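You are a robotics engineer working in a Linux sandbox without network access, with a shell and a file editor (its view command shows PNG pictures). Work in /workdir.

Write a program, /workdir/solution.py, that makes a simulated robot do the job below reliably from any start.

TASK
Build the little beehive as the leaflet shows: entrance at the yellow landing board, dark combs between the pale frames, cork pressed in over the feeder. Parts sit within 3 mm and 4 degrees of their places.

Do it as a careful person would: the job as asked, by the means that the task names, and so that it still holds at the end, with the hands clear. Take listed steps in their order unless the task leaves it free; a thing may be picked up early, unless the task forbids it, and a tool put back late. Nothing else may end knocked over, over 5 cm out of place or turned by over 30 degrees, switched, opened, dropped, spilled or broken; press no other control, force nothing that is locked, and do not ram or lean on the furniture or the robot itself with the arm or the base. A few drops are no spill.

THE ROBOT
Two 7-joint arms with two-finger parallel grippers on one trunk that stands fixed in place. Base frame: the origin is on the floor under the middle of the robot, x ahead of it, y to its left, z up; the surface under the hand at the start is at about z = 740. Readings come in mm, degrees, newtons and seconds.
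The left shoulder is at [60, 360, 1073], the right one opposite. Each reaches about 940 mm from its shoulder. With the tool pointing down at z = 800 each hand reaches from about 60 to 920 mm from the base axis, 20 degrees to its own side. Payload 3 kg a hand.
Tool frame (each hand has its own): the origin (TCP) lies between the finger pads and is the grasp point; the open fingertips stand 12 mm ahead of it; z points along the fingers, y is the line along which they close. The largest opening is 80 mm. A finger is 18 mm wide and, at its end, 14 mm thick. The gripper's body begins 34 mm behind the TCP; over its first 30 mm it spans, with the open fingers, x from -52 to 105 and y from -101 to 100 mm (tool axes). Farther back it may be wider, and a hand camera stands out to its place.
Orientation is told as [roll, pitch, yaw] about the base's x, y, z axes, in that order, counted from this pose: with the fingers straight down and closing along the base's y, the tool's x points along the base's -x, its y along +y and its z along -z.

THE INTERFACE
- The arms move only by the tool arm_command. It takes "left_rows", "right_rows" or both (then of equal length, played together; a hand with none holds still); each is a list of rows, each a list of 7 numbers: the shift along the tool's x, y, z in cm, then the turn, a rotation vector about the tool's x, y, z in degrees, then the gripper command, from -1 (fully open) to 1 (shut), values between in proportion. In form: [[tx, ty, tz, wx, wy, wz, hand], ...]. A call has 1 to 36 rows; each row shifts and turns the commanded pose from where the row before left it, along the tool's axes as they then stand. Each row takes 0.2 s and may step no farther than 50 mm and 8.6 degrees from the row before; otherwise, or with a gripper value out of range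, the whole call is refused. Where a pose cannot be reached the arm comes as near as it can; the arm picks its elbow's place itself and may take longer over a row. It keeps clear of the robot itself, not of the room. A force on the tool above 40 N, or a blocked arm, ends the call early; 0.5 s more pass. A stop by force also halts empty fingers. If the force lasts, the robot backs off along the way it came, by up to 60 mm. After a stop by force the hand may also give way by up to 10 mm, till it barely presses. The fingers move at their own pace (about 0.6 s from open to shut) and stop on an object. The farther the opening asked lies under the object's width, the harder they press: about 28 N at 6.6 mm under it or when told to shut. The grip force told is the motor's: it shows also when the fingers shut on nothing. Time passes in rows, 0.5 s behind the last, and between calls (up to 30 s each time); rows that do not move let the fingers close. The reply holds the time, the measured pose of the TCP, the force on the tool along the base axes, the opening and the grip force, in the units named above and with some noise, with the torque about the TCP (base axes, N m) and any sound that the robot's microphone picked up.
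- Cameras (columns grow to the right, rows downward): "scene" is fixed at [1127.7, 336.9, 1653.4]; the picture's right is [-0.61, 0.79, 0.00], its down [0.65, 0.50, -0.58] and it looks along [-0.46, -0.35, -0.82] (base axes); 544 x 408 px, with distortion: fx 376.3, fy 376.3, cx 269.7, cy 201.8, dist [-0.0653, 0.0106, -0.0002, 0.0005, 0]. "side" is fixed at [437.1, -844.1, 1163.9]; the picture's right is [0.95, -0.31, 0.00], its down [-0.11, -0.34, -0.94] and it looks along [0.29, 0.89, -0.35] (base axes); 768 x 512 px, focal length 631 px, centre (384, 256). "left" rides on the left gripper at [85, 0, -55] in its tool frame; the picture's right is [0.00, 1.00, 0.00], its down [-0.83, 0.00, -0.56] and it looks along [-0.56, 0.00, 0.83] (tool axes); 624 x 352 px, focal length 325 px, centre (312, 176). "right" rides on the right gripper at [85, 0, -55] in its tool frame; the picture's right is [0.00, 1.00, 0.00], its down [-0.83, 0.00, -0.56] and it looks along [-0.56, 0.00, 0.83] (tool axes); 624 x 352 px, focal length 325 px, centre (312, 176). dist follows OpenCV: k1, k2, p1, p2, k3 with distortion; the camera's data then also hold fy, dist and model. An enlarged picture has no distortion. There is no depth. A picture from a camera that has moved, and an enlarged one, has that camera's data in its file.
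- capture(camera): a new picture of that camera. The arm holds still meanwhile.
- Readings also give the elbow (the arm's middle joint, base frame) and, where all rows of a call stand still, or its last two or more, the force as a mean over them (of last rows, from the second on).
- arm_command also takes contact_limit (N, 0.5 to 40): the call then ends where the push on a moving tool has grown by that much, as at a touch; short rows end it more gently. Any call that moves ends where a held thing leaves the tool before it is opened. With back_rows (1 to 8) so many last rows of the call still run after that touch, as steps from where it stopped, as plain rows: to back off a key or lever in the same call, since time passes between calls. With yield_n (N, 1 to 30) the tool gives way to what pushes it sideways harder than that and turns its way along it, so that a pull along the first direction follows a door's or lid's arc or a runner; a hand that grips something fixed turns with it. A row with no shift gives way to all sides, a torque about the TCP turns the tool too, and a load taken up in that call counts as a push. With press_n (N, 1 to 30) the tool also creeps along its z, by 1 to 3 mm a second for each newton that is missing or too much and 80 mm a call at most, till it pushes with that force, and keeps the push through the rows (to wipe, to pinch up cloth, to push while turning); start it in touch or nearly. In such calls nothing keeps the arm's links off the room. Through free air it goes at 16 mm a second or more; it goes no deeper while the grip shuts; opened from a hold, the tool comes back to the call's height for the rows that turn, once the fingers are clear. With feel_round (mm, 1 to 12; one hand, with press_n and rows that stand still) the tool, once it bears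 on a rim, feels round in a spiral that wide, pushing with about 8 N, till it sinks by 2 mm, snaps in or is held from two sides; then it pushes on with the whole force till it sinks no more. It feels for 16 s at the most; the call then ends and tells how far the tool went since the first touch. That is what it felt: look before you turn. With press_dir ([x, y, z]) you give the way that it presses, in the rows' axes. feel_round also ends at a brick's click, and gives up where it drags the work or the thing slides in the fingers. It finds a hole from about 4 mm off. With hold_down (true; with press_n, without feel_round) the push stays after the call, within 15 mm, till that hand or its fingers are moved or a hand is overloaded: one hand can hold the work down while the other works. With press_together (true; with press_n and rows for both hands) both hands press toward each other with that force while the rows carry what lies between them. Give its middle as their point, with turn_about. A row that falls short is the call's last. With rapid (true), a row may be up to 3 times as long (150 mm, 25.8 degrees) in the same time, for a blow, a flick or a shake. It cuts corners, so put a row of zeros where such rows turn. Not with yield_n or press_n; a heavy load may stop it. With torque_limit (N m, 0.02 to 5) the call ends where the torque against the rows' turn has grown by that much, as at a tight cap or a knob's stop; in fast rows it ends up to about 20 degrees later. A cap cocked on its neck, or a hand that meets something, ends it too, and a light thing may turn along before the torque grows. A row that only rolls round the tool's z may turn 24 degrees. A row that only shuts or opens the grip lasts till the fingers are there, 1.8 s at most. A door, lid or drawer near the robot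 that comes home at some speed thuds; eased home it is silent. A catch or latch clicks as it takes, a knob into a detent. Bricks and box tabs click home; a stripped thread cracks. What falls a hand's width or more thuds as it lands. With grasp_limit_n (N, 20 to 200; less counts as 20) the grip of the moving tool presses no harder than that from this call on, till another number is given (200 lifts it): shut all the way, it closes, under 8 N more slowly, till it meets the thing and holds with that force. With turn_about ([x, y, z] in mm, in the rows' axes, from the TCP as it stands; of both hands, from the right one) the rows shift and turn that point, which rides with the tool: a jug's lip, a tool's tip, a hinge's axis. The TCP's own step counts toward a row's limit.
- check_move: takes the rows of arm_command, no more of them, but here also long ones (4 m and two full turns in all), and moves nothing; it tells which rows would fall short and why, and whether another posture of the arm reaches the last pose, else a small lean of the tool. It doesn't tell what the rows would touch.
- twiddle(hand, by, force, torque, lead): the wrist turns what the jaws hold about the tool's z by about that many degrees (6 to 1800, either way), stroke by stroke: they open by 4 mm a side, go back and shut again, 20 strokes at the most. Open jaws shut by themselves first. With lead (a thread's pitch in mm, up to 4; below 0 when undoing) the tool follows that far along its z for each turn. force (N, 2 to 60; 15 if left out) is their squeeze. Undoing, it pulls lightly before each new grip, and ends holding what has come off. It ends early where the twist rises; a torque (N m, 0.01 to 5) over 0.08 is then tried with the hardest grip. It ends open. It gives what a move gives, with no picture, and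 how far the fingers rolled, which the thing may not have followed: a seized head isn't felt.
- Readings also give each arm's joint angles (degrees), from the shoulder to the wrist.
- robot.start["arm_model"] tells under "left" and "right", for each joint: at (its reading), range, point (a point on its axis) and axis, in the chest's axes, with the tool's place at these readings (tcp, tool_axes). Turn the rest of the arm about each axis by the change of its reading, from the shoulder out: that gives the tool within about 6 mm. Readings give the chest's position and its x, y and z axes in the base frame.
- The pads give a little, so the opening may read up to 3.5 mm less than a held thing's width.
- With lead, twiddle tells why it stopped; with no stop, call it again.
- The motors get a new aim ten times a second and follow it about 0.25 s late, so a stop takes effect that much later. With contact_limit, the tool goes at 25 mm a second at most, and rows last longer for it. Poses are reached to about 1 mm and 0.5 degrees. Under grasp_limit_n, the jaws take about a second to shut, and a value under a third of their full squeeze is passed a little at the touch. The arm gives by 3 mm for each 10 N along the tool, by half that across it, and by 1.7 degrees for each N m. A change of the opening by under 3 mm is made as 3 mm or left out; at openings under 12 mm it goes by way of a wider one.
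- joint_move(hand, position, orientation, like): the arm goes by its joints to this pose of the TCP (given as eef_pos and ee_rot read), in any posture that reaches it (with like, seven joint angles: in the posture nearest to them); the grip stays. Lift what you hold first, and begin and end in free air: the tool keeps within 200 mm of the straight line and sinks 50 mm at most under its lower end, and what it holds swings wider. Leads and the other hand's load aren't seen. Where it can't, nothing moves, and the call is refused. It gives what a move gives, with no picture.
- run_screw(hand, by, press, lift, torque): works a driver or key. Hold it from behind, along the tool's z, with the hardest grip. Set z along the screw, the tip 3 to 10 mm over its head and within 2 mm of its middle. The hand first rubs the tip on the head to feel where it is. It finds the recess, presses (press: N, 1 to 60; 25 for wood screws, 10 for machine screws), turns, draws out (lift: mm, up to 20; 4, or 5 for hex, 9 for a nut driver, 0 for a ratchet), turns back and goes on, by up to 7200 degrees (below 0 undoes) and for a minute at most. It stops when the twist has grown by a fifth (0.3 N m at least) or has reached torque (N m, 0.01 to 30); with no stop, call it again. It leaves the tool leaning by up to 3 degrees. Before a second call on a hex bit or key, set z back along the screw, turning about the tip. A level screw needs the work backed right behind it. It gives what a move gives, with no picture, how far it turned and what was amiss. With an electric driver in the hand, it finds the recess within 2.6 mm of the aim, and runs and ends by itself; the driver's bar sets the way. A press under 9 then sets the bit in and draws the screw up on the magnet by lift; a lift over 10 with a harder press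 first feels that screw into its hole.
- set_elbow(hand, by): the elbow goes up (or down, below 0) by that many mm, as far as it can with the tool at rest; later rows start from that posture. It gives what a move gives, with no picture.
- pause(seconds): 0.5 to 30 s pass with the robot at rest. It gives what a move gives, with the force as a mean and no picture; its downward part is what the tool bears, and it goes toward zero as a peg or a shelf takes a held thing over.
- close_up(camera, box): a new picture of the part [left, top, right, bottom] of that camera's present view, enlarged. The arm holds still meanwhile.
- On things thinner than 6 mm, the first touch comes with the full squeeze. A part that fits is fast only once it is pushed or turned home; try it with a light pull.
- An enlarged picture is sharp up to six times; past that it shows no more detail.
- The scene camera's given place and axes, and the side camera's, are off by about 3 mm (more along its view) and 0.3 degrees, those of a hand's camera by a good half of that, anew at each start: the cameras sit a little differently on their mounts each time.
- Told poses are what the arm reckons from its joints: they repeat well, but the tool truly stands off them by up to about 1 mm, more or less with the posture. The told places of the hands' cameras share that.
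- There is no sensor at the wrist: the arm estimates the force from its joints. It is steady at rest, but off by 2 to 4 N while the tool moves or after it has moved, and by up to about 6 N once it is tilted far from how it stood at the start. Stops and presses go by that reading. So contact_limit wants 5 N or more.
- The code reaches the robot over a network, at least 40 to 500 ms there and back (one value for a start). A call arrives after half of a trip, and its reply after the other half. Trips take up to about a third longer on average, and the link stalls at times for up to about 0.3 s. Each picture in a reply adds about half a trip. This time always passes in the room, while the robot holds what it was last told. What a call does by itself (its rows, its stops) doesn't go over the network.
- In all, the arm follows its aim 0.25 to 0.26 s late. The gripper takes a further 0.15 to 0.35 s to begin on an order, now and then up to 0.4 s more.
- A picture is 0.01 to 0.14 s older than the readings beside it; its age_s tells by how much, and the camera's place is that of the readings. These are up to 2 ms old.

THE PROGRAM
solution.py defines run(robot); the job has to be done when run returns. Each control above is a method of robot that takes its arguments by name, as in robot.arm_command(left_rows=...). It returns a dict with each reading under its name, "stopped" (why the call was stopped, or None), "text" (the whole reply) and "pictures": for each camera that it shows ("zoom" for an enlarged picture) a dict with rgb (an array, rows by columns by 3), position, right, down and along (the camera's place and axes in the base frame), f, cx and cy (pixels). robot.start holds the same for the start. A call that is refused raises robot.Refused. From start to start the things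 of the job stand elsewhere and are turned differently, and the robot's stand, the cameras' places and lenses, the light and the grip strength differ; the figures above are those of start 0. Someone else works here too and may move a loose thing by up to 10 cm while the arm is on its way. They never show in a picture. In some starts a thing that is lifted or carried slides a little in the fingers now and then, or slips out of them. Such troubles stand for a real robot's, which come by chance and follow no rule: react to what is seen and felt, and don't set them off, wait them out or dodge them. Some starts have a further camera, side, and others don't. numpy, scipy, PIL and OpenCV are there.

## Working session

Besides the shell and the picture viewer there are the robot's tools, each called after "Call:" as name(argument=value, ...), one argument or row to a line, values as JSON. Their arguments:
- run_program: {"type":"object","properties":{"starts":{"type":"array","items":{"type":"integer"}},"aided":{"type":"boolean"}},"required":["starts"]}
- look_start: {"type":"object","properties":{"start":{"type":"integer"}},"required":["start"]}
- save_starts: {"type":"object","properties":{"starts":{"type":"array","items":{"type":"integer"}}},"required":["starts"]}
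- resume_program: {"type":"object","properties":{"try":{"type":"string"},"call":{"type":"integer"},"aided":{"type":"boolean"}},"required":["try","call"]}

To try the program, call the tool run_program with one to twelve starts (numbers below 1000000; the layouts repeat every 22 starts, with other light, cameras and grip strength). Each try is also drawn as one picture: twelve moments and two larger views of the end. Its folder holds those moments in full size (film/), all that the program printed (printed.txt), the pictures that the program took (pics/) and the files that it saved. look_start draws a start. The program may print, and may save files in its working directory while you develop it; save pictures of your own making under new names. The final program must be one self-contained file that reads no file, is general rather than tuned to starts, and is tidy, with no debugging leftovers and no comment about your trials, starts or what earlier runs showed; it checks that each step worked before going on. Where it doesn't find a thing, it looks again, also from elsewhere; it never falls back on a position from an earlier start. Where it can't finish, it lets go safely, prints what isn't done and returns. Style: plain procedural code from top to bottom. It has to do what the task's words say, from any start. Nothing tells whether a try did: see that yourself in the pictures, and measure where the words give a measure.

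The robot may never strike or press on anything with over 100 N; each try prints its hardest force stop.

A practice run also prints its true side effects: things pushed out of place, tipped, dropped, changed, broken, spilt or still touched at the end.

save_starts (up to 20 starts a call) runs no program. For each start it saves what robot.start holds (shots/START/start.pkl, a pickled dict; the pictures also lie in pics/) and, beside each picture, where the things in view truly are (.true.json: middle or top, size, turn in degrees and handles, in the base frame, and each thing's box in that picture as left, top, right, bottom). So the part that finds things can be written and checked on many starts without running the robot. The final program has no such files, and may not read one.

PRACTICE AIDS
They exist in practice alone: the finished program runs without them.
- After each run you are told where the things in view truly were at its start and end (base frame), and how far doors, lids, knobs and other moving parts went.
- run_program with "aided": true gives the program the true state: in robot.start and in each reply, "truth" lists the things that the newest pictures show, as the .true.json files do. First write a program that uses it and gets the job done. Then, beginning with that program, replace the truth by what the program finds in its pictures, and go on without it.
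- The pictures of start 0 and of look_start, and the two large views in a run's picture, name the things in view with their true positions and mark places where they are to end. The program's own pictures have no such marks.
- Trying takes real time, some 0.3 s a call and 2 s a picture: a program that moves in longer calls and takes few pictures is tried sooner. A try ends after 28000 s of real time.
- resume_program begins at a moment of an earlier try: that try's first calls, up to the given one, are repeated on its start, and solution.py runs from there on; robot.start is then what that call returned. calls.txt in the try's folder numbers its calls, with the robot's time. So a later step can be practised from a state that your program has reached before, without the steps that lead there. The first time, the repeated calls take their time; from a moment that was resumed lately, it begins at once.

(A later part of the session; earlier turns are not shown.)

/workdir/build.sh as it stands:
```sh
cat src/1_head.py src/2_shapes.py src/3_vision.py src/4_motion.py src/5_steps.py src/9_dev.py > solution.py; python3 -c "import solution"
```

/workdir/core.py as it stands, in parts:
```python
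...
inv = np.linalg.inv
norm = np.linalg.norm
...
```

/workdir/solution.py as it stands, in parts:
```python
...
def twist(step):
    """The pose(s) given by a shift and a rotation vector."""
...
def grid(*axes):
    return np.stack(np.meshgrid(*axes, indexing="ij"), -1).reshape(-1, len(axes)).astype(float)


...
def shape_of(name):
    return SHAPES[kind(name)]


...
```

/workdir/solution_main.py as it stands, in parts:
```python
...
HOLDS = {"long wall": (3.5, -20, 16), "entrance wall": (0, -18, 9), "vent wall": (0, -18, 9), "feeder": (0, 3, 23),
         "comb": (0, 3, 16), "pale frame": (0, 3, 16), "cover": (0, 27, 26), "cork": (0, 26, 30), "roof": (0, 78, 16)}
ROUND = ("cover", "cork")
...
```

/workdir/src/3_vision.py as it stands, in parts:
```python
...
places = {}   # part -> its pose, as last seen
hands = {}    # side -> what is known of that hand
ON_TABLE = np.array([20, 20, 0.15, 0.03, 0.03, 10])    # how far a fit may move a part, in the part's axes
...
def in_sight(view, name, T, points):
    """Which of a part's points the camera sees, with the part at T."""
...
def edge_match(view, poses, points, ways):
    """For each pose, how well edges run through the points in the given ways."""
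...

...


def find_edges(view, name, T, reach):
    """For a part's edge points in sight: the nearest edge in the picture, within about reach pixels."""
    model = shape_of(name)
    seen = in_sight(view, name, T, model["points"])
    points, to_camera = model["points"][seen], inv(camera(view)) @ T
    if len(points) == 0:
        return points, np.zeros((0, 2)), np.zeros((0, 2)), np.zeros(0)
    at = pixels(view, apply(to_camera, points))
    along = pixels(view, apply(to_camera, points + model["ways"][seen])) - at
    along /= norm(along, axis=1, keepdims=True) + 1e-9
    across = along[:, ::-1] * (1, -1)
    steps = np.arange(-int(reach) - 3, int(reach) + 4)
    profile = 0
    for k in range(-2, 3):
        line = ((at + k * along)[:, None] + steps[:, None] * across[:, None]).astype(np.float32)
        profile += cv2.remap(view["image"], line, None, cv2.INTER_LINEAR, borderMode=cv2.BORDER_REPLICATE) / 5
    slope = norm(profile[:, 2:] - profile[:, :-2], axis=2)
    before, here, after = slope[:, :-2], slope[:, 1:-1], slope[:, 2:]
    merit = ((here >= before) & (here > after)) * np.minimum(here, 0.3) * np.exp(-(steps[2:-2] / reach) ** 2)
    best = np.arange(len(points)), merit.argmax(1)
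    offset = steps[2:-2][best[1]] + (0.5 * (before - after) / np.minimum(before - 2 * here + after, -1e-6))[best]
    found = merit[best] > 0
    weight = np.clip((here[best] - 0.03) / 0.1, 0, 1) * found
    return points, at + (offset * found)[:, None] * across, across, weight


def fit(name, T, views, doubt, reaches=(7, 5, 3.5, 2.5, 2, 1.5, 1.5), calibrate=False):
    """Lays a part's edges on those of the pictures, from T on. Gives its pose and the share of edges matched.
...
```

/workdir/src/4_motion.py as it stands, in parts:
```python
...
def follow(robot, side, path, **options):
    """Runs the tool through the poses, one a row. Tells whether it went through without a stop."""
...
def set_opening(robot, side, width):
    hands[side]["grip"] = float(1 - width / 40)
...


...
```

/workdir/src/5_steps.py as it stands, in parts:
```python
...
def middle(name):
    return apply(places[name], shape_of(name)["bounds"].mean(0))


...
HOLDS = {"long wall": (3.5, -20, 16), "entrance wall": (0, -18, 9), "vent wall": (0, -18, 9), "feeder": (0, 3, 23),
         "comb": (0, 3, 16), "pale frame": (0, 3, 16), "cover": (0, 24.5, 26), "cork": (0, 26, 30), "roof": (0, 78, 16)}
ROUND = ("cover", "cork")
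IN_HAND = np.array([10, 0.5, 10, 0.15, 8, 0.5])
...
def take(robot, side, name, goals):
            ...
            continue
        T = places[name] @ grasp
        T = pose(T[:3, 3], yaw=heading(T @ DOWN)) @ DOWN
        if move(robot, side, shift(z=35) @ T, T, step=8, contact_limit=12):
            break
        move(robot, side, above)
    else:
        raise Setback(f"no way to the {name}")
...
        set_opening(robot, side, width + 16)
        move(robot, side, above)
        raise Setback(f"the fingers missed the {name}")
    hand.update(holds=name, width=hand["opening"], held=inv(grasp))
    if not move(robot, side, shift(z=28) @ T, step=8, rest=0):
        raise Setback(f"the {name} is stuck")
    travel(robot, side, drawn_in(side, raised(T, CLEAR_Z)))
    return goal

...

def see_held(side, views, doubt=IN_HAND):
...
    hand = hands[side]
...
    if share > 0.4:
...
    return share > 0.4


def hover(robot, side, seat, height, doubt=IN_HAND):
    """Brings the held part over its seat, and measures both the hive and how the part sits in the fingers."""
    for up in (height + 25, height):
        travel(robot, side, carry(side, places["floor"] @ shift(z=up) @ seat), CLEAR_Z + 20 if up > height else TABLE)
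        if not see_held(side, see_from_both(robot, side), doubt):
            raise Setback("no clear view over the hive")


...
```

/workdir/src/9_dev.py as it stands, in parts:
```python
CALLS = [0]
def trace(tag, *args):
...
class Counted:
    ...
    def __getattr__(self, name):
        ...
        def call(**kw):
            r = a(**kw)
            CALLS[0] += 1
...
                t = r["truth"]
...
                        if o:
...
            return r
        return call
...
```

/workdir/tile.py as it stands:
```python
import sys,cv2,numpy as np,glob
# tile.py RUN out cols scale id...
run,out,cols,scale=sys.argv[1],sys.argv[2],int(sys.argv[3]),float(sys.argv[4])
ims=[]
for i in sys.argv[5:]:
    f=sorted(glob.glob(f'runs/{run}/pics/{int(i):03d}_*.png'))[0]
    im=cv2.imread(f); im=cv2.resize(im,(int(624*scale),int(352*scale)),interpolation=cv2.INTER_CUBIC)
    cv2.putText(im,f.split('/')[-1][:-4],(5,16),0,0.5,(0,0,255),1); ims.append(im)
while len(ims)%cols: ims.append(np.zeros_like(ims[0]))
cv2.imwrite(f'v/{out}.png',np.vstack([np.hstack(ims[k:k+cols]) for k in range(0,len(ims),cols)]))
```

```bash
cd /workdir; cat runs/014_start*/printed.txt | cut -c1-200
```

```text
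{'name': 'inner cover', 'centre': [644.0, 11.0, 757.0], 'size': [214.0, 154.0, 34.0], 'yaw': -82.0, 'tilt': 0, 'foot_top_z': [740.0, 774.0]}
k0 z25 w25.8 F[-2.1 -1.   0.1]  True True tool 915.0 w 25.8 hold z 25.0 [644.0, 11.0, 907.0]
k1 z27 w25.5 F[-2.2 -0.3  0.8]  True True tool 917.2 w 25.5 hold z 27.2 [644.0, 11.0, 907.0]
k2 z30 w25.5 F[-2.7 -0.4  2.9]  True True tool 920.0 w 25.5 hold z 30.0 [643.0, 11.0, 907.0]
k3 z25 w26.0 F[-0.7 -2.3 -0.7]  True True tool 915.9 w 26.0 hold z 24.9 [643.0, 11.0, 908.0]
k4 z27 w25.5 F[-1.8 -0.9  2.1]  True True tool 917.6 w 25.5 hold z 27.6 [642.0, 11.0, 907.0]
k5 z30 w25.5 F[-1.6 -0.3  0.9]  True True tool 919.4 w 25.5 hold z 29.4 [642.0, 12.0, 907.0]
k6 z25 w26.0 F[-0.7  0.1  1.1]  True True tool 915.1 w 26.0 hold z 25.1 [641.0, 11.0, 907.0]
k7 z27 w25.5 F[-1.3  0.4  0.5]  True True tool 916.8 w 25.5 hold z 26.8 [640.0, 11.0, 907.0]
k8 z30 w25.5 F[-1.9 -1.5  1. ]  True True tool 919.6 w 25.5 hold z 30.6 [639.0, 11.0, 906.0]
k9 z25 w26.0 F[-2.4 -0.1  1.6]  True True tool 914.9 w 26.0 hold z 24.9 [637.0, 11.0, 907.0]
k10 z27 w25.5 F[ 0.1 -0.3  0.4]  True True tool 916.9 w 25.5 hold z 26.9 [639.0, 11.0, 907.0]
k11 z30 w25.5 F[-2.7 -0.5  2.1]  True True tool 919.9 w 25.5 hold z 32.9 [638.0, 11.0, 904.0]
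k12 z25 w26.0 F[-2.1 -0.9  0.5]  True True tool 914.5 w 26.0 hold z 24.5 [637.0, 11.0, 907.0]
k13 z27 w25.8 F[-1.5 -0.8 -0.1]  True True tool 916.6 w 25.8 hold z 26.6 [637.0, 11.0, 907.0]
k14 z30 w25.5 F[-1.  -0.7  0.6]  True True tool 919.5 w 25.5 hold z 31.5 [638.0, 11.0, 905.0]
k15 z25 w25.8 F[-2.7 -1.2  0.9]  True True tool 914.4 w 25.8 hold z 24.4 [637.0, 10.0, 907.0]
k16 z27 w26.0 F[-1.6 -0.8  1.1]  True True tool 916.0 w 26.0 hold z 26.0 [638.0, 10.0, 907.0]
k17 z30 w25.5 F[-0.4  0.7 -0.2]  True True tool 919.6 w 25.5 hold z 29.6 [637.0, 11.0, 907.0]
k18 z25 w26.0 F[-0.6 -1.4  0.2]  True True tool 914.5 w 26.0 hold z 24.5 [639.0, 10.0, 907.0]
k19 z27 w25.8 F[-2.7 -0.4  2. ]  True True tool 916.2 w 25.8 hold z 26.2 [638.0, 9.0, 907.0]
k20 z30 w25.5 F[-2.2 -0.1 -0.1]  True True tool 919.2 w 25.5 hold z 29.2 [637.0, 10.0, 907.0]
k21 z25 w26.0 F[-2.3 -1.2  1.2]  True True tool 914.6 w 26.0 hold z 24.6 [637.0, 10.0, 907.0]
k22 z27 w26.0 F[-2.7 -0.2  0.2]  True True tool 916.6 w 26.0 hold z 26.6 [637.0, 10.0, 907.0]
k23 z30 w25.5 F[-1.   0.7  0.7]  True True tool 919.4 w 25.5 hold z 29.4 [636.0, 10.0, 907.0]
k24 z25 w26.0 F[-1.3 -0.6  0.3]  True True tool 914.1 w 26.0 hold z 24.1 [636.0, 9.0, 907.0]
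k25 z27 w26.0 F[-0.8 -1.6 -0.7]  True True tool 916.3 w 26.0 hold z 26.3 [634.0, 9.0, 907.0]
k26 z30 w25.5 F[-1.  -0.4 -0.1]  True True tool 919.5 w 25.5 hold z 29.5 [634.0, 10.0, 907.0]
k27 z25 w25.8 F[-1.9 -1.6  0.9]  True True tool 915.3 w 25.8 hold z 25.3 [635.0, 9.0, 907.0]
k28 z27 w25.5 F[-1.9 -0.5  1.7]  True True tool 917.1 w 25.5 hold z 27.1 [636.0, 9.0, 907.0]
k29 z30 w25.5 F[-0.5 -0.7 -0.2]  True True tool 920.4 w 25.5 hold z 29.4 [636.0, 9.0, 908.0]
k30 z25 w25.8 F[-1.5 -0.8  1.5]  True True tool 915.1 w 25.8 hold z 25.1 [636.0, 9.0, 907.0]
k31 z27 w25.8 F[-3.9 -0.1  3.5]  True True tool 916.7 w 25.8 hold z 26.7 [636.0, 9.0, 907.0]
k32 z30 w25.5 F[-1.3 -1.6 -1.2]  True True tool 920.0 w 25.5 hold z 30.0 [636.0, 10.0, 907.0]
k33 z25 w26.0 F[-2.7 -0.7  2.7]  True True tool 914.4 w 26.0 hold z 24.4 [636.0, 10.0, 907.0]
k34 z27 w25.5 F[-0.2 -0.9  0.3]  True True tool 916.9 w 25.5 hold z 26.9 [635.0, 9.0, 907.0]
k35 z30 w25.5 F[-2.3 -0.4  0.6]  True True tool 920.0 w 25.5 hold z 30.0 [635.0, 10.0, 907.0]
{'name': 'inner cover', 'centre': [635.0, -11.0, 757.0], 'size': [214.0, 154.0, 34.0], 'yaw': -94.0, 'tilt': 0, 'foot_top_z': [740.0, 774.0]}
k0 z25 w25.8 F[ 0.4 -1.3 -0.9]  True True tool 914.9 w 25.8 hold z 25.9 [634.0, -11.0, 906.0]
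k1 z27 w25.2 F[-1.4 -1.7  0.8]  False False tool 795.0 w 0.0 hold z 55.0 [635.0, -11.0, 757.0]
k2 z30 w25.5 F[-0.5 -0.2  0.1]  True True tool 919.7 w 25.5 hold z 29.7 [635.0, -11.0, 907.0]
k3 z25 w25.8 F[-0.6 -0.9  1. ]  True True tool 914.4 w 25.8 hold z 24.4 [636.0, -11.0, 907.0]
k4 z27 w25.2 F[ 0.  -0.6  0.7]  True True tool 916.9 w 25.2 hold z 26.9 [636.0, -11.0, 907.0]
k5 z30 w25.2 F[-0.1 -1.  -0.1]  True True tool 920.0 w 25.2 hold z 30.0 [636.0, -11.0, 907.0]
k6 z25 w25.8 F[-2.  -0.9  0.2]  True True tool 914.8 w 25.8 hold z 24.8 [635.0, -11.0, 907.0]
k7 z27 w25.8 F[-0.1 -1.   0.5]  True True tool 916.7 w 25.8 hold z 26.7 [636.0, -12.0, 907.0]
k8 z30 w25.2 F[-0.5 -0.7 -0.1]  True True tool 919.7 w 25.2 hold z 29.7 [636.0, -11.0, 907.0]
k9 z25 w25.8 F[-2.4 -0.3  3.2]  True True tool 914.9 w 25.8 hold z 24.9 [637.0, -11.0, 907.0]
k10 z27 w25.2 F[-0.5 -0.6  0.6]  True True tool 916.8 w 25.2 hold z 26.8 [636.0, -11.0, 907.0]
k11 z30 w25.2 F[-0.7 -1.   2. ]  True True tool 919.0 w 25.2 hold z 29.0 [637.0, -12.0, 907.0]
k12 z25 w25.8 F[-3.6  1.7  8.6]  True True tool 914.1 w 25.8 hold z 24.1 [639.0, -12.0, 907.0]
k13 z27 w25.8 F[-2.3 -1.6 -0.3]  True True tool 916.5 w 25.8 hold z 25.5 [639.0, -12.0, 908.0]
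k14 z30 w25.5 F[-1.   0.5  0.5]  True True tool 918.9 w 25.5 hold z 28.9 [638.0, -12.0, 907.0]
k15 z25 w25.8 F[-2.2  1.1 -0.2]  True True tool 914.3 w 25.8 hold z 24.3 [638.0, -12.0, 907.0]
k16 z27 w26.0 F[-2.3 -0.7  0.1]  True False tool 915.6 w 14.6 hold z 175.6 [641.0, -13.0, 757.0]
k17 z30 w25.2 F[-1.9 -0.7  0.6]  True True tool 920.1 w 25.2 hold z 30.1 [641.0, -13.0, 907.0]
k18 z25 w25.8 F[-4.   1.3  4.3]  True True tool 915.1 w 25.8 hold z 25.1 [640.0, -13.0, 907.0]
k19 z27 w25.5 F[-2.8 -0.4 -0.2]  True True tool 917.1 w 25.2 hold z 27.1 [640.0, -13.0, 907.0]
k20 z30 w25.5 F[-1.1 -0.6  0.3]  True True tool 920.1 w 25.2 hold z 35.1 [640.0, -13.0, 902.0]
k21 z25 w25.8 F[ 0.1 -0.7 -0.9]  True True tool 915.1 w 25.8 hold z 25.1 [641.0, -13.0, 907.0]
k22 z27 w25.2 F[-3.1 -0.2  0.4]  True True tool 917.0 w 25.2 hold z 27.0 [641.0, -13.0, 907.0]
k23 z30 w25.5 F[-0.7  0.3  1.2]  False False tool 798.3 w 0.0 hold z 58.3 [641.0, -13.0, 757.0]
k24 z25 w25.8 F[-1.7 -1.   0.6]  True True tool 914.7 w 25.8 hold z 24.7 [642.0, -13.0, 907.0]
k25 z27 w25.2 F[-0.9 -0.1  0.5]  True True tool 916.7 w 25.2 hold z 26.7 [641.0, -13.0, 907.0]
k26 z30 w25.5 F[-0.4  0.4 -0.3]  True True tool 920.4 w 25.5 hold z 30.4 [642.0, -13.0, 907.0]
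k27 z25 w25.8 F[ 0.1 -0.9  1.3]  True True tool 915.4 w 25.8 hold z 25.4 [643.0, -13.0, 907.0]
k28 z27 w25.2 F[-1.9  0.   2.1]  True True tool 916.9 w 25.2 hold z 34.9 [643.0, -12.0, 899.0]
k29 z30 w25.2 F[ 1.2 -1.1 -1.6]  True True tool 920.4 w 25.2 hold z 30.4 [644.0, -13.0, 907.0]
k30 z25 w25.8 F[-1.2 -0.3  1.1]  True True tool 914.8 w 25.8 hold z 25.8 [643.0, -13.0, 906.0]
k31 z27 w25.2 F[-1.4 -1.7  1.8]  True True tool 917.2 w 25.2 hold z 27.2 [644.0, -13.0, 907.0]
k32 z30 w25.5 F[-0.4  0.7 -0.7]  True True tool 920.1 w 25.5 hold z 30.1 [645.0, -13.0, 907.0]
k33 z25 w25.8 F[-1.3 -0.2  1.1]  True True tool 915.4 w 25.8 hold z 25.4 [645.0, -13.0, 907.0]
k34 z27 w25.2 F[-1.3 -0.4 -0.1]  True True tool 917.3 w 25.2 hold z 27.3 [646.0, -14.0, 907.0]
k35 z30 w25.5 F[-1.   0.1  0.1]  True True tool 920.2 w 25.5 hold z 30.2 [646.0, -14.0, 907.0]
```

```bash
cd /workdir
python3 - <<'E'
s=open('src/5_steps.py').read()
s=s.replace('"cover": (0, 27, 26)','"cover": (0, 24.5, 26)')
a=s.index('def see_held('); b=s.index('def hover(')
s=s[:a]+'''def see_held(side, views, doubt=IN_HAND):
    """Measures how the part sits in the fingers, where it may have slid or swung."""
    hand = hands[side]
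    name, tool = hand["holds"], hand["tool"]
    T, share = fit(name, places[name], views, doubt, (3, 2.5, 2, 1.5))
    slides = grid(np.arange(-12, 13, 2), [0], np.arange(-6, 19, 2), [0], np.arange(-24, 25, 2), [0])
    guess = best_match(name, views, places[name], tool @ twist(slides) @ hand["held"])
    slid, slid_share = fit(name, guess, views, doubt, (5, 3.5, 2.5, 2, 1.5))
    trace("held", name, inv(tool) @ T, share, inv(tool) @ slid, slid_share, "each", [fit(name, T, [v], ON_TABLE / 1000, (1.5,))[1] for v in views])
    if slid_share > share + 0.04:
        T, share = slid, slid_share
    if share > 0.4:
        hand["held"], places[name] = inv(tool) @ T, T
    return share > 0.4


'''+s[b:]
s=s.replace('''    set_opening(robot, side, 0)
    if abs(hand["opening"] - width) > 4:''','''    if not set_opening(robot, side, 0) or abs(hand["opening"] - width) > 4:''')
open('src/5_steps.py','w').write(s)
s=open('src/3_vision.py').read()
s=s.replace('''def find_edges(''','''def best_match(name, views, T, poses):
    """Of the poses near T, the one whose edges agree best with the pictures."""
    model, scores = shape_of(name), np.zeros(len(poses))
    for view in views:
        seen = np.flatnonzero(in_sight(view, name, T, model["points"]))
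        some = seen[::max(1, len(seen) // 100)]
        if len(some):
            scores += len(seen) * edge_match(view, poses, model["points"][some], model["ways"][some])
    return poses[scores.argmax()]


def find_edges(''')
open('src/3_vision.py','w').write(s)
s=open('src/4_motion.py').read()
s=s.replace('''    follow(robot, side, [hands[side]["aim"]])
''','''    return follow(robot, side, [hands[side]["aim"]])
''')
open('src/4_motion.py','w').write(s)
s=open('src/9_dev.py').read()
s=s.replace('''            CALLS[0] += 1
''','''            CALLS[0] += 1
            if "truth" in r and name == "capture":
                t = r["truth"]
                t = t["things"] if isinstance(t, dict) else t
                for side, h in hands.items():
                    if h["holds"]:
                        c = middle(h["holds"])
                        o = min(t, key=lambda o: norm(np.array(o["centre"]) - c), default=None)
                        if o:
                            print("   truth", h["holds"], (np.array(o["centre"]) - c).round(1), o["name"], o["yaw"], o["tilt"])
''')
open('src/9_dev.py','w').write(s)
E
sh build.sh
```

```text
(no output)
```

Call:
run_program(
  starts=[0,23],
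  aided=true,
)

```text
start 0: the program crashed; ended at 683 s after 398 calls; force stops 0; side effects: none; picture: runs/015_start0/film.png
truly, at the start (base frame, mm): hive floor middle [846.0, 10.0, 802.0], turned -96.0 degrees; long wall middle [729.0, 327.0, 802.0], turned 115.0 degrees; long wall middle [777.0, 349.0, 802.0], turned 115.0 degrees; entrance wall middle [638.0, 285.0, 802.0], turned -65.0 degrees; vent wall middle [685.0, 307.0, 802.0], turned -65.0 degrees; foundation frame middle [616.0, -391.0, 794.0], turned -5.0 degrees; comb frame middle [628.0, -241.0, 794.0], turned -5.0 degrees; comb frame middle [632.0, -191.0, 794.0], turned -5.0 degrees; foundation frame middle [620.0, -341.0, 794.0], turned -5.0 degrees; frame feeder middle [624.0, -291.0, 794.0], turned -5.0 degrees; inner cover middle [644.0, 11.0, 757.0], turned -82.0 degrees; hive roof middle [828.0, -302.0, 780.0], turned -90.0 degrees; cork middle [705.0, 164.0, 752.0], turned -85.0 degrees; slotted stand middle [709.0, 318.0, 754.0], turned -65.0 degrees; slotted stand middle [624.0, -291.0, 754.0], turned -5.0 degrees
truly, at the end (base frame, mm): hive floor middle [670.0, -12.0, 802.0], turned -100.0 degrees; long wall middle [605.0, -20.0, 812.0], turned -100.0 degrees; long wall middle [729.0, -41.0, 812.0], turned 80.0 degrees; entrance wall middle [683.0, 64.0, 812.0], turned -10.0 degrees; vent wall middle [650.0, -126.0, 812.0], turned -10.0 degrees; foundation frame middle [661.0, -62.0, 812.0], turned -10.0 degrees; comb frame middle [672.0, 0.0, 812.0], turned -10.0 degrees; comb frame middle [667.0, -31.0, 812.0], turned -10.0 degrees; foundation frame middle [677.0, 32.0, 812.0], turned -9.0 degrees; frame feeder middle [657.0, -95.0, 812.0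], turned -10.0 degrees; inner cover middle [665.0, -30.0, 876.0], turned -100.0 degrees; hive roof middle [828.0, -302.0, 780.0], turned -90.0 degrees; cork middle [654.0, -93.0, 873.0], turned -34.0 degrees; slotted stand middle [624.0, -291.0, 754.0], turned -5.0 degrees
.1  0.2] F [-1.4 -0.7  0.1] w 45.6 
#382 confirm cork [ 554.73 -124.72  740.     -0.     -0.    168.24] 0.17 0.03 [ 554.72 -123.45  740.      0.      0.    168.15]
#382 find cork None 0.00
  #383 t654.6 l n15 [ 627.3  170.5 1182.7   -0.2    0.     0.1] err [ 0.3  0.5  0.   0.2 -0.  -0.1] F [-1.8 -1.5 -0.6] w 45.6 
#384 find cork None 0.00
  #385 t657.6 l n10 [ 606.8  330.  1182.5   -0.2    0.     0.1] err [ 0.8  0.   0.2  0.2 -0.  -0.1] F [-1.  -1.6 -0.1] w 45.6 
#386 find cork None 0.00
  #387 t661.1 l n13 [ 634.2   38.3 1182.5    0.1   -0.3  -20.1] err [ 0.1 -0.2  0.2 -0.1 -0.3  0.1] F [-1.7 -0.9  0.4] w 45.6 
#388 find cork None 0.00
  #389 t665.7 l n18 [ 679.7  511.1 1181.9   -0.1    0.   -80. ] err [ 0.5 -0.7  0.8  0.1  0.  -0. ] F [-2.2 -0.9  0. ] w 45.6 
#390 find cork None 0.00
  #391 t669.4 l n14 [ 719.6  210.9 1182.2    0.     0.3  -99.8] err [ 0.2  0.   0.5  0.   0.3 -0.2] F [-1.9 -1.4  0.3] w 45.6 
#392 find cork None 0.00
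  #393 t674.2 l n19 [ 586.9  550.4 1182.6   -0.1    0.     0. ] err [0.7 0.4 0.1 0.1 0.  0. ] F [-2.1 -0.8  0.5] w 45.6 
#394 find cork None 0.00
  #395 t677.8 l n13 [ 733.7  322.5 1181.9    0.     0.   -39.8] err [ 0.3  0.1  0.8  0.   0.  -0.2] F [-0.9 -1.5  1.3] w 45.6 
#396 find cork [ 853.18 -521.54  740.      0.     -0.   -168.06] 0.18
  #397 t682.5 l n19 [ 584.   101.8 1182.7    0.     0.1   59.9] err [ 0.6 -0.6  0.  -0.   0.1  0.1] F [-1.9 -1.2  1. ] w 45.6 
#398 find cork None 0.00
Setback: not found: cork
Traceback (most recent call last):
  File "solution.py", line 1158, in run
    _run(Counted(robot))
    ~~~~^^^^^^^^^^^^^^^^
  File "solution.py", line 1103, in run
    attempt(robot, fit_cork)
    ~~~~~~~^^^^^^^^^^^^^^^^^
  File "solution.py", line 1069, in attempt
    return step(robot, *arguments)
  File "solution.py", line 1029, in fit_cork
    take(robot, side, name, [places["floor"] @ pose((64, 0, 119), yaw=yaw) for yaw in range(0, 360, 30)])
    ~~~~^^^^^^^^^^^^^^^^^^^^^^^^^^^^^^^^^^^^^^^^^^^^^^^^^^^^^^^^^^^^^^^^^^^^^^^^^^^^^^^^^^^^^^^^^^^^^^^^^
  File "solution.py", line 737, in take
    grasp, goal = choose_grasp(side, name, goals)
                  ~~~~~~~~~~~~^^^^^^^^^^^^^^^^^^^
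  File "solution.py", line 712, in choose_grasp
    T = places[name] @ grasp
        ~~~~~~^^^^^^
KeyError: 'cork'

start 23: the program crashed; ended at 269 s after 138 calls; force stops 0; side effects: hive side is still touched; picture: runs/015_start23/film.png
truly, at the start (base frame, mm): hive floor middle [854.0, 30.0, 802.0], turned -106.0 degrees; long wall middle [796.0, 333.0, 802.0], turned 114.0 degrees; long wall middle [844.0, 353.0, 802.0], turned 114.0 degrees; entrance wall middle [704.0, 292.0, 802.0], turned -66.0 degrees; vent wall middle [752.0, 313.0, 802.0], turned -66.0 degrees; foundation frame middle [628.0, -435.0, 794.0], turned -4.0 degrees; comb frame middle [639.0, -285.0, 794.0], turned -4.0 degrees; comb frame middle [642.0, -236.0, 794.0], turned -4.0 degrees; foundation frame middle [632.0, -385.0, 794.0], turned -4.0 degrees; frame feeder middle [635.0, -335.0, 794.0], turned -4.0 degrees; inner cover middle [635.0, -11.0, 757.0], turned -94.0 degrees; hive roof middle [856.0, -269.0, 780.0], turned -93.0 degrees; cork middle [627.0, 196.0, 752.0], turned -92.0 degrees; slotted stand middle [635.0, -335.0, 754.0], turned -4.0 degrees; slotted stand middle [776.0, 324.0, 754.0], turned -66.0 degrees
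truly, at the end (base frame, mm): hive floor middle [651.0, 20.0, 802.0], turned -100.0 degrees; long wall middle [721.0, -24.0, 967.0], turned -100.0 degrees; long wall middle [710.0, -10.0, 812.0], turned 80.0 degrees; entrance wall middle [704.0, 292.0, 802.0], turned -66.0 degrees; vent wall middle [752.0, 313.0, 802.0], turned -66.0 degrees; foundation frame middle [628.0, -435.0, 794.0], turned -4.0 degrees; comb frame middle [639.0, -285.0, 794.0], turned -4.0 degrees; comb frame middle [642.0, -236.0, 794.0], turned -4.0 degrees; foundation frame middle [632.0, -385.0, 794.0], turned -4.0 degrees; frame feeder middle [635.0, -335.0, 794.0], turned -4.0 degrees; inner cover middle [681.0, 582.0, 757.0], turned 180.0 degrees; hive roof middle [856.0, -269.0, 780.0], turned -93.0 degrees; cork middle [627.0, 196.0, 752.0], turned -92.0 degrees; slotted stand middle [635.0, -335.0, 754.0], turned -4.0 degrees; slotted stand middle [776.0, 324.0, 754.0], turned -66.0 degrees; leaflet middle [1118.0, -38.0, 873.0], turned -84.0 degrees
ng wall 1 [ 580.72    8.82  855.      0.03    0.   -100.03] 0.65 0.00 [ 581.24    7.72  855.      0.      0.   -100.  ]
#127 find long wall 1 [592.25  22.4  855.    -0.06  -0.    79.97] 0.50
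  #128 t256.7 l n4 [ 588.5   22.4  980.2    0.1    0.1 -100.3] err [-0.7 -0.2 -0.2 -0.   0.1  0.3] F [-1.5 -0.2 -1.2] w 31.6 
#129 confirm long wall 1 [592.31  22.52 855.     0.24   0.    79.85] 0.67 0.71 [592.25  22.4  855.     0.     0.    79.97]
  #130 t258.9 l n7 [ 588.8   23.3  885.3   -0.3    0.  -100. ] err [ 0.1 -0.  -0.3  0.1 -0.  -0.2] F [-1.3 -1.1  0.4] w 31.6 
#131 confirm long wall 1 [592.23  21.67 855.     0.72  -0.    79.9 ] 0.67 0.57 [592.31  22.52 855.     0.24   0.    79.85]
  #132 t261.8 l n8 [ 588.    22.8  834.9   -0.3    0.  -100. ] err [ 0.4 -0.6  0.1  0.3 -0.  -0.1] F [-1.6 -0.7  0.4] w 31.6 
  #133 t263.0 l n1 [ 588.    22.9  835.2   -0.3    0.  -100. ] err [ 0.5 -0.6 -0.2  0.3 -0.  -0.1] F [-1.5 -0.4  1.1] w 16.0 
  #134 t264.4 l n4 [ 588.3   22.6  863.6   -0.3    0.  -100.1] err [ 0.2 -0.3 -0.6  0.3  0.   0. ] F [-1.3 -0.6 -1.2] w 16.0 
  #135 t266.3 l n7 [ 588.1   23.2  980.3   -0.1   -0.  -100. ] err [ 0.8 -0.6 -0.3  0.1 -0.  -0.1] F [-0.2  0.2 -1.4] w 16.0 
  #136 t269.0 l n10 [ 722.8  -12.8  989.2   -0.1   -0.  -100. ] err [ 0.2  0.3 -0.   0.  -0.1  0.2] F [-0.5  0.4 -0.9] w 16.0 
   truth long wall 1 [ -1.7 -11.2  10.3] long wall -100.0 0
   truth long wall 1 [ -1.7 -11.2  10.3] long wall -100.0 0
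#138 hive right [663.6   -0.1  739.36  -0.1    0.06 -98.9 ] 0.34
Setback: the hive is not to be seen
Traceback (most recent call last):
  File "solution.py", line 1158, in run
    _run(Counted(robot))
    ~~~~^^^^^^^^^^^^^^^^
  File "solution.py", line 1095, in run
    attempt(robot, fit_wall, name, [seat])
    ~~~~~~~^^^^^^^^^^^^^^^^^^^^^^^^^^^^^^^
  File "solution.py", line 1069, in attempt
    return step(robot, *arguments)
  File "solution.py", line 977, in fit_wall
    hover(robot, side, seat, 120)
    ~~~~~^^^^^^^^^^^^^^^^^^^^^^^^
  File "solution.py", line 921, in hover
    if not see_held(side, see_from_both(robot, side), doubt):
                          ~~~~~~~~~~~~~^^^^^^^^^^^^^
  File "solution.py", line 894, in see_from_both
    raise Setback("the hive is not to be seen")
<run_path>.Setback: the hive is not to be seen
```

```bash
cd /workdir; sed -n '/#29[0-9] /,/#383/p' runs/015_start0/printed.txt | grep -v "truth" | tail -120 | cut -c1-230
```

```text
#292 held pale frame 2 [   0.58    0.32    2.21 -179.96   -0.41   -0.22] 0.60 [   0.58    0.32    2.21 -179.96   -0.41   -0.22] 0.60 each [0.72 0.56]
  #293 t508.4 r n2 [677.9  31.7 970.2   0.    0.3  -9.8] err [ 0.8  0.1  0.5  0.1  0.1 -0.2] F [-0.4 -0.1  1.3] w 15.1 
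#295 hive left [668.05 -30.34 740.22   0.16   0.07 -99.85] 0.87
#295 hive right [667.83 -30.77 740.44   0.16   0.04 -99.81] 0.85
#295 held pale frame 2 [   0.3     0.41    2.34 -179.87   -0.41   -0.24] 0.64 [   0.3     0.41    2.34 -179.87   -0.41   -0.24] 0.64 each [0.74 0.59]
  #296 t513.4 r n18 [677.6  32.  887.    0.    0.3  -9.8] err [ 1.   0.   0.8  0.2  0.1 -0.2] F [0.9 0.  2.3] w 15.1 
#298 hive left [668.1  -30.37 740.26   0.16   0.05 -99.86] 0.66
#298 hive right [667.85 -30.69 739.94   0.18   0.03 -99.97] 0.90
#298 held pale frame 2 [   0.2     0.02    2.25 -179.87   -0.9    -0.  ] 0.61 [   0.19    0.02    2.26 -179.87   -0.92   -0.  ] 0.61 each [0.9  0.45]
  #299 t515.3 r n3 [678.5  32.4 883.4   0.1  -1.5 -10.1] err [1.1 0.1 0.4 0.1 0.3 0.1] F [-0.2 -0.3  1.1] w 15.1 
  #300 t516.5 r n3 [679.7  31.7 883.4   0.1  -1.5 -10.1] err [ 0.8 -0.2  0.6  0.1  0.3  0.1] F [-0.1 -0.7  1.5] w 15.1 
  #301 t521.9 r n23 [677.8  32.2 867.6   0.    0.9 -10.1] err [ 1.2 -0.2  0.7  0.2  0.2  0.1] F [ 0.5 -1.3  2.1] w 15.1 
#303 hive left [668.13 -30.42 739.89   0.18   0.04 -99.84] 0.68
#303 hive right [ 668.04  -30.35  739.78    0.17    0.05 -100.  ] 0.82
#303 held pale frame 2 [   0.16    0.11    2.49 -179.87   -0.92    0.05] 0.62 [   0.16    0.11    2.49 -179.87   -0.92    0.06] 0.62 each [0.92 0.47]
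#303 entered True [ 1.08  0.49  9.27  0.18 -0.14 -0.16]
  #304 t523.8 r n1 [677.8  32.2 867.7   0.    0.9 -10.1] err [ 1.2 -0.2  0.6  0.2  0.2  0.1] F [ 0.5 -1.2  2.4] w 19.3 
  #305 t525.0 r n3 [678.4  32.4 898.    0.    0.9 -10.1] err [0.6 0.1 0.3 0.2 0.2 0.1] F [-0.2 -1.4 -0.6] w 19.3 
  #306 t527.1 r n7 [ 678.5   31.9 1009.5    0.     0.9  -10.1] err [ 0.5 -0.3  0.5  0.2  0.2  0.1] F [-0.2 -0.4 -1.5] w 19.3 
#308 hive left [668.17 -30.34 739.86   0.16   0.07 -99.88] 0.88
#308 hive right [668.18 -30.94 740.37   0.17   0.06 -99.76] 0.88
#308 seat pale frame 2 [-0.01 -0.08  0.73  3.07 -0.54  0.39] 0.82
  #309 t532.7 r n18 [ 544.2 -206.2 1107.1   -0.   -27.1   55.1] err [ 0.5  0.7  0.7 -0.  -0.1 -0.1] F [-0.5  2.8  1.3] w 79.5 
  #310 t537.3 l n18 [700.2 579.8 979.   -0.1   0.1  -0.1] err [ 0.2 -0.3  1.   0.1  0.1  0.3] F [-2.  -1.5  0.7] w 42.0 
#311 confirm cover [701.08 578.8  740.03  -0.    -0.     0.1 ] 0.95 0.96 [700.44 580.14 740.     0.     0.     0.2 ]
  #312 t540.0 l n9 [701.3 578.2 814.2  -0.1   0.   -0.1] err [-0.2 -0.6  0.3  0.1  0.   0.2] F [-1.  -0.5  0.2] w 42.0 
#313 confirm cover [701.03 579.54 740.06  -0.    -0.01   0.13] 0.85 0.83 [701.08 578.8  740.03  -0.    -0.     0.1 ]
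  #314 t543.1 l n8 [700.6 578.9 764.4  -0.1   0.1   0.4] err [ 0.4 -0.6  0.2  0.1  0.1 -0.3] F [-1.2 -0.6 -0.4] w 42.0 
  #315 t544.3 l n1 [700.5 578.9 764.3   0.    0.    0.4] err [ 0.5 -0.6  0.3  0.   0.  -0.3] F [-1.5 -0.7 -0.5] w 26.0 
  #316 t545.7 l n4 [700.8 579.2 792.1  -0.1   0.1   0.4] err [ 0.2 -0.3  0.5  0.1  0.1 -0.3] F [ 0.3 -1.  -0.7] w 26.0 
  #317 t548.1 l n9 [700.7 579.7 979.3  -0.1   0.1   0.4] err [ 0.3  0.2  0.7  0.1  0.1 -0.3] F [-0.3 -0.6 -1.2] w 26.0 
  #318 t553.7 l n25 [668.  -30.8 924.9   0.4  -0.1 -99.9] err [ 0.3  0.4 -0.  -0.2 -0.2  0.1] F [-1.2 -2.1 -0.9] w 26.0 
#320 hive right [667.97 -31.21 739.97   0.15   0.07 -99.85] 0.87
#320 hive left [667.97 -31.21 739.97   0.15   0.07 -99.85] 0.00
#320 held cover [  -0.51    0.35   24.55 -180.      0.1  -179.78] 0.75 [  -0.51    0.36   24.55 -180.      0.1  -179.78] 0.75 each [0.92 0.71]
  #321 t555.4 l n2 [667.  -30.6 899.3   0.    0.2 -99.4] err [ 0.2 -0.3  0.2  0.2  0.  -0.2] F [-2.2 -0.7 -2. ] w 26.0 
#323 hive right [668.2  -31.01 739.96   0.15   0.06 -99.78] 0.82
#323 hive left [668.2  -31.01 739.96   0.15   0.06 -99.78] 0.00
#323 held cover [  -0.7     1.01   24.14 -179.93   -0.1  -179.69] 0.71 [  -0.7     1.01   24.14 -179.93   -0.1  -179.69] 0.71 each [0.91 0.67]
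  #324 t557.2 l n3 [667.3 -30.6 892.6   0.    0.2 -99.4] err [-0.3  0.4 -0.5  0.1  0.2 -0.1] F [-1.2 -0.5 -1.3] w 26.0 
  #325 t558.4 l n3 [666.7 -30.1 892.    0.    0.2 -99.4] err [-0.1  0.1 -0.3  0.1  0.2 -0.1] F [-1.3 -0.8 -1.5] w 26.0 
  #326 t560.7 l n8 [667.  -30.5 883.2   0.    0.  -99.4] err [-0.4  0.4 -1.5  0.1  0.  -0.1] F [-2.7 -0.9  2.6] w 26.0 
#326 down [ 0.26  0.05  0.1  -0.08  0.04  0.07]
  #327 t561.9 l n1 [667.2 -30.4 883.2   0.    0.  -99.4] err [-0.3  0.6 -1.5  0.1  0.  -0.1] F [-1.9 -1.1  3.4] w 38.1 
  #328 t563.3 l n4 [666.9 -29.7 912.7   0.    0.1 -99.4] err [ 0.3  0.2 -1.   0.1  0.1 -0.1] F [-2.  -0.7  0.6] w 38.1 
  #329 t565.3 l n7 [ 666.9  -29.7 1011.     0.     0.   -99.4] err [ 0.3  0.2 -1.   0.1  0.  -0.1] F [-1.8 -0.7  0. ] w 38.1 
#331 hive right [667.9  -30.93 739.95   0.13   0.06 -99.81] 0.81
#331 hive left [667.9  -30.93 739.95   0.13   0.06 -99.81] 0.00
#331 seat cover [-0.28 -2.04 -0.05 -0.03 -0.03 -0.07] 0.97
  #332 t569.1 l n11 [704.9 164.6 980.2   0.1   0.1 -96.2] err [ 0.6 -0.  -0.2 -0.1  0.1  0.2] F [-2.  -0.5 -0.8] w 45.9 
#333 confirm cork [705.26 164.38 740.     0.     0.   144.11] 0.78 0.93 [704.86 164.02 740.     0.     0.   143.98]
  #334 t571.8 l n9 [705.  164.1 816.7   0.    0.1 -95.7] err [-0.3 -0.2 -0.7  0.   0.1 -0.2] F [-2.2 -1.4  0. ] w 45.9 
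#335 confirm cork [705.49 164.09 740.01   0.     0.   144.03] 0.87 0.73 [705.26 164.38 740.     0.     0.   144.11]
  #336 t574.8 l n8 [705.  163.5 766.5   0.    0.2 -95.7] err [-0.6 -0.4 -0.5  0.   0.2 -0.3] F [-1.5 -1.8  0.6] w 45.9 
  #337 t576.5 l n1 [705.1 163.5 766.6  -0.    0.1 -95.8] err [-0.6 -0.3 -0.6  0.   0.1 -0.2] F [-1.3 -1.7  0.6] w 28.0 
  #338 t578.0 l n4 [705.7 163.5 794.3  -0.1   0.1 -95.7] err [-0.6  0.3 -0.3  0.1  0.1 -0.3] F [-1.  -2.3 -0.6] w 28.0 
  #339 t580.4 l n9 [705.5 163.1 981.1  -0.    0.1 -95.8] err [-1.   0.1 -1.1  0.   0.1 -0.2] F [-1.1 -1.3  0.2] w 28.0 
  #340 t583.7 l n13 [656.2 -93.9 955.5   0.2  -0.1 -45.1] err [ 0.4 -0.  -0.6 -0.2 -0.1  0.1] F [-2.2 -1.9  1.1] w 28.0 
#342 hive right [667.93 -30.89 739.94   0.11   0.05 -99.82] 0.80
#342 hive left [667.93 -30.89 739.94   0.11   0.05 -99.82] 0.00
#342 held cork [  -0.79    0.19   26.53 -177.85   -0.85  -60.02] 0.37 [  -5.51    0.27   31.72 -177.6    -1.63  -60.04] 0.31 each [0.78 0.  ]
#342 confirm cover [665.94 -30.16 858.71   0.11   0.06 -99.9 ] 0.74 0.80 [667.68 -30.95 858.94   0.11   0.05 -99.82]
  #343 t585.6 l n3 [654.5 -93.1 919.7   0.2  -0.1 -45. ] err [ 0.6 -0.2 -0.2 -0.1 -0.1 -0. ] F [-1.8 -1.2 -0.3] w 28.0 
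#345 hive right [667.85 -30.84 739.97   0.1    0.04 -99.81] 0.84
#345 hive left [667.85 -30.84 739.97   0.1    0.04 -99.81] 0.00
#345 held cork [  -0.71    0.59   26.22 -178.01   -1.34  -60.02] 0.37 [  -0.68    0.56   26.2  -178.01   -1.21  -60.02] 0.39 each [0.8  0.01]
#345 confirm cover [665.99 -30.3  858.91   0.09   0.05 -99.96] 0.53 0.74 [667.63 -30.89 858.97   0.1    0.04 -99.81]
  #346 t587.6 l n3 [655.2 -93.6 905.6   0.2  -0.1 -45. ] err [ 0.1 -0.  -0.6 -0.1 -0.1 -0. ] F [-1.8 -1.3 -0.1] w 28.0 
  #347 t588.8 l n3 [654.4 -94.1 899.6   0.2  -0.1 -45. ] err [-0.2 -0.8 -0.7 -0.   0.  -0. ] F [-1.3 -0.2  0.3] w 28.0 
  #348 t590.0 l n3 [655.2 -93.4 898.6   0.2  -0.1 -45. ] err [-0.5 -0.4 -0.3  0.   0.  -0. ] F [-1.3 -0.8  0.4] w 28.0 
  #349 t591.6 l n5 [654.7 -93.1 896.7   0.2  -0.1 -45. ] err [ 0.1 -0.5 -0.9 -0.   0.  -0. ] F [-1.9 -0.1  0.3] w 28.0 
#349 cork [-0.1   0.28 -0.15] [-1.9 -0.1  0.3]
  #350 t593.2 l n5 [654.9 -92.8 894.6   0.2  -0.1 -45. ] err [ 0.2 -0.2 -1.3  0.   0.  -0. ] F [-1.8 -0.1  0.8] w 28.0 
#350 cork [ 0.1   0.58 -2.25] [-1.8 -0.1  0.8]
  #351 t594.9 l n5 [654.9 -93.1 891.7   0.2  -0.1 -45. ] err [-0.1 -0.4 -0.9 -0.  -0.  -0. ] F [-1.6 -0.4  1.4] w 28.0 
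#351 cork [ 0.1   0.28 -5.15] [-1.6 -0.4  1.4]
  #352 t596.5 l n5 [654.9 -93.2 889.6   0.2  -0.1 -45. ] err [-0.1 -0.4 -1.3  0.  -0.  -0. ] F [-2.4  0.   0.7] w 28.0 
#352 cork [ 0.1   0.18 -7.25] [-2.4  0.   0.7]
  #353 t598.1 l n5 [654.9 -93.2 887.7   0.2  -0.1 -45. ] err [-0.1 -0.4 -1.9  0.  -0.  -0. ] F [-2.4  0.3  2.6] w 28.0 
#353 cork [ 0.1   0.18 -9.15] [-2.4  0.3  2.6]
  #354 t599.7 l n5 [655.1 -93.4 887.6   0.2  -0.1 -45. ] err [-0.4 -0.4 -4.3  0.   0.  -0. ] F [-2.7  0.5  6.1] w 28.0 
#354 cork [ 0.3  -0.02 -9.25] [-2.7  0.5  6.1]
  #355 t601.3 l n5 [655.  -93.2 887.5   0.2  -0.3 -45. ] err [-0.2 -0.3 -6.7  0.  -0.2 -0. ] F [-2.5  0.2  8.8] w 28.0 
#355 cork [ 0.26  0.11 -9.35] [-2.5  0.2  8.8]
#357 hive right [667.92 -30.91 739.94   0.08   0.04 -99.88] 0.84
#357 hive left [667.92 -30.91 739.94   0.08   0.04 -99.88] 0.00
#357 held cork [   0.14    0.45   26.15 -179.23   -0.18  -60.  ] 0.48 [  -5.93    0.38   29.65 -176.27   -0.89  -59.99] 0.45 each [0.83 0.18]
  #358 t603.6 l n1 [654.8 -93.1 887.5   0.2   0.  -45. ] err [ 0.2 -0.1 -0.  -0.   0.3  0. ] F [-2.1 -0.1  0.1] w 39.8 
  #359 t604.8 l n3 [655.  -92.9 912.4   0.2  -0.1 -45. ] err [ 0.2  0.2  5.1 -0.   0.2  0. ] F [-1.1 -0.7  0. ] w 39.8 
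  #360 t606.0 l n1 [654.9 -92.9 912.2   0.2   0.  -45. ] err [ 0.3  0.1  5.3 -0.   0.3  0. ] F [-1.3 -0.7 -0.1] w 0.0 
  #361 t607.0 l n2 [655.3 -93.1 902.6  -0.3   0.4 -45. ] err [-0.1  0.5  5.3  0.3  0.4 -0. ] F [-1.8 -0.9 -0.7] w 0.0 
  #362 t609.1 l n16 [655.6 -93.4 898.7  -0.3   0.4 -45. ] err [-0.5  0.5 -5.8  0.3  0.4 -0. ] F [-2.1  0.3  1.8] w 0.0 stopped in row 7 (left hand): the force on the tool changed by as much as was asked; the commanded pose now li
#362 touch [ 0.7  -0.05 27.85] [-2.1  0.3  1.8]
  #363 t611.3 l n8 [655.7 -93.6 898.5  -0.2   0.  -45. ] err [-0.2 -0.1  0.2 -0.1 -0.4  0. ] F [-2.1  0.3  9.4] w 0.0 
#363 press [ 0.8  -0.25 27.65] [-2.1  0.3  9.4]
  #364 t613.5 l n8 [655.7 -93.7 897.3   0.   -0.1 -45. ] err [-0.1 -0.1  1.2 -0.2 -0.1  0. ] F [-4.2  3.6 20.3] w 0.0  heard: snap
#364 press [ 0.8  -0.35 26.45] [-4.2  3.6 20.3]
  #365 t615.7 l n8 [655.8 -93.7 897.3  -0.1  -0.2 -45. ] err [-0.1  0.1  0.   0.1 -0.1  0. ] F [-9.2  6.  30.2] w 0.0 
#365 press [ 0.9  -0.35 26.45] [-9.2  6.  30.2]
  #366 t616.9 l n3 [656.2 -94.  897.4   0.1   0.  -45. ] err [-1.4  0.5 10.5 -0.1 -0.  -0. ] F [ 0.5 -0.6 11.8] w 0.0 
  #367 t618.7 l n1 [655.9 -93.9 897.4   0.1   0.  -45. ] err [ 0.3 -0.1 -0.   0.  -0.   0. ] F [-2.3  0.   1. ] w 59.6 
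  #368 t622.4 l n15 [608.8 -48.7 974.9  -0.1 -29.4 -44.9] err [ 4.5 -1.   4.8  0.1  0.6 -0.1] F [-3.4 -0.6  1.8] w 59.6 
Setback: the left arm did not get where it was sent
  #369 t625.8 l n14 [654.8 -92.4 980.3   0.5  -1.  -75. ] err [ 0.1 -0.2 -0.3  0.  -0.1 -0. ] F [-2.6  0.   2.2] w 45.6 
#370 confirm cork [ 655.38  -92.82  740.      0.      0.   -165.  ] 0.00 0.50 [ 655.38  -92.82  740.      0.      0.   -165.  ]
#370 find cork None 0.00
  #371 t630.0 l n16 [ 627.   170.7 1182.4    0.     0.    -0.1] err [0.6 0.7 0.3 0.  0.  0.1] F [-1.2 -1.4  0.5] w 45.6 
#372 find cork None 0.00
  #373 t633.0 l n10 [ 607.   330.2 1181.4    0.     0.    -0.1] err [0.6 0.2 1.3 0.  0.  0.1] F [-1.5 -1.4  0.8] w 45.6 
#374 find cork None 0.00
  #375 t636.5 l n13 [ 634.1   38.5 1181.7    0.1    0.   -19.7] err [ 0.3 -0.   1.  -0.1  0.  -0.3] F [-2.   0.3  0.4] w 45.6 
#376 find cork None 0.00
  #377 t641.1 l n18 [ 680.9  511.  1181.3    0.     0.   -80.1] err [0.2 0.5 1.4 0.  0.  0.1] F [-1.5 -0.9 -0.7] w 45.6 
#378 find cork None 0.00
  #379 t644.9 l n14 [ 719.8  210.7 1182.3    0.1    0.1 -100.1] err [ 0.1  0.3  0.4 -0.1  0.1  0.1] F [-2.6 -0.5  1. ] w 45.6 
#380 find cork [ 554.72 -123.45  740.      0.      0.    168.15] 0.57
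  #381 t650.6 l n21 [ 555.6 -124.   979.6    0.    -0.1   18. ] err [-0.7 -0.8  0.4  0.  -0.1  0.2] F [-1.4 -0.7  0.1] w 45.6 
#382 confirm cork [ 554.73 -124.72  740.     -0.     -0.    168.24] 0.17 0.03 [ 554.72 -123.45  740.      0.      0.    168.15]
#382 find cork None 0.00
  #383 t654.6 l n15 [ 627.3  170.5 1182.7   -0.2    0.     0.1] err [ 0.3  0.5  0.   0.2 -0.  -0.1] F [-1.8 -1.5 -0.6] w 45.6 
```

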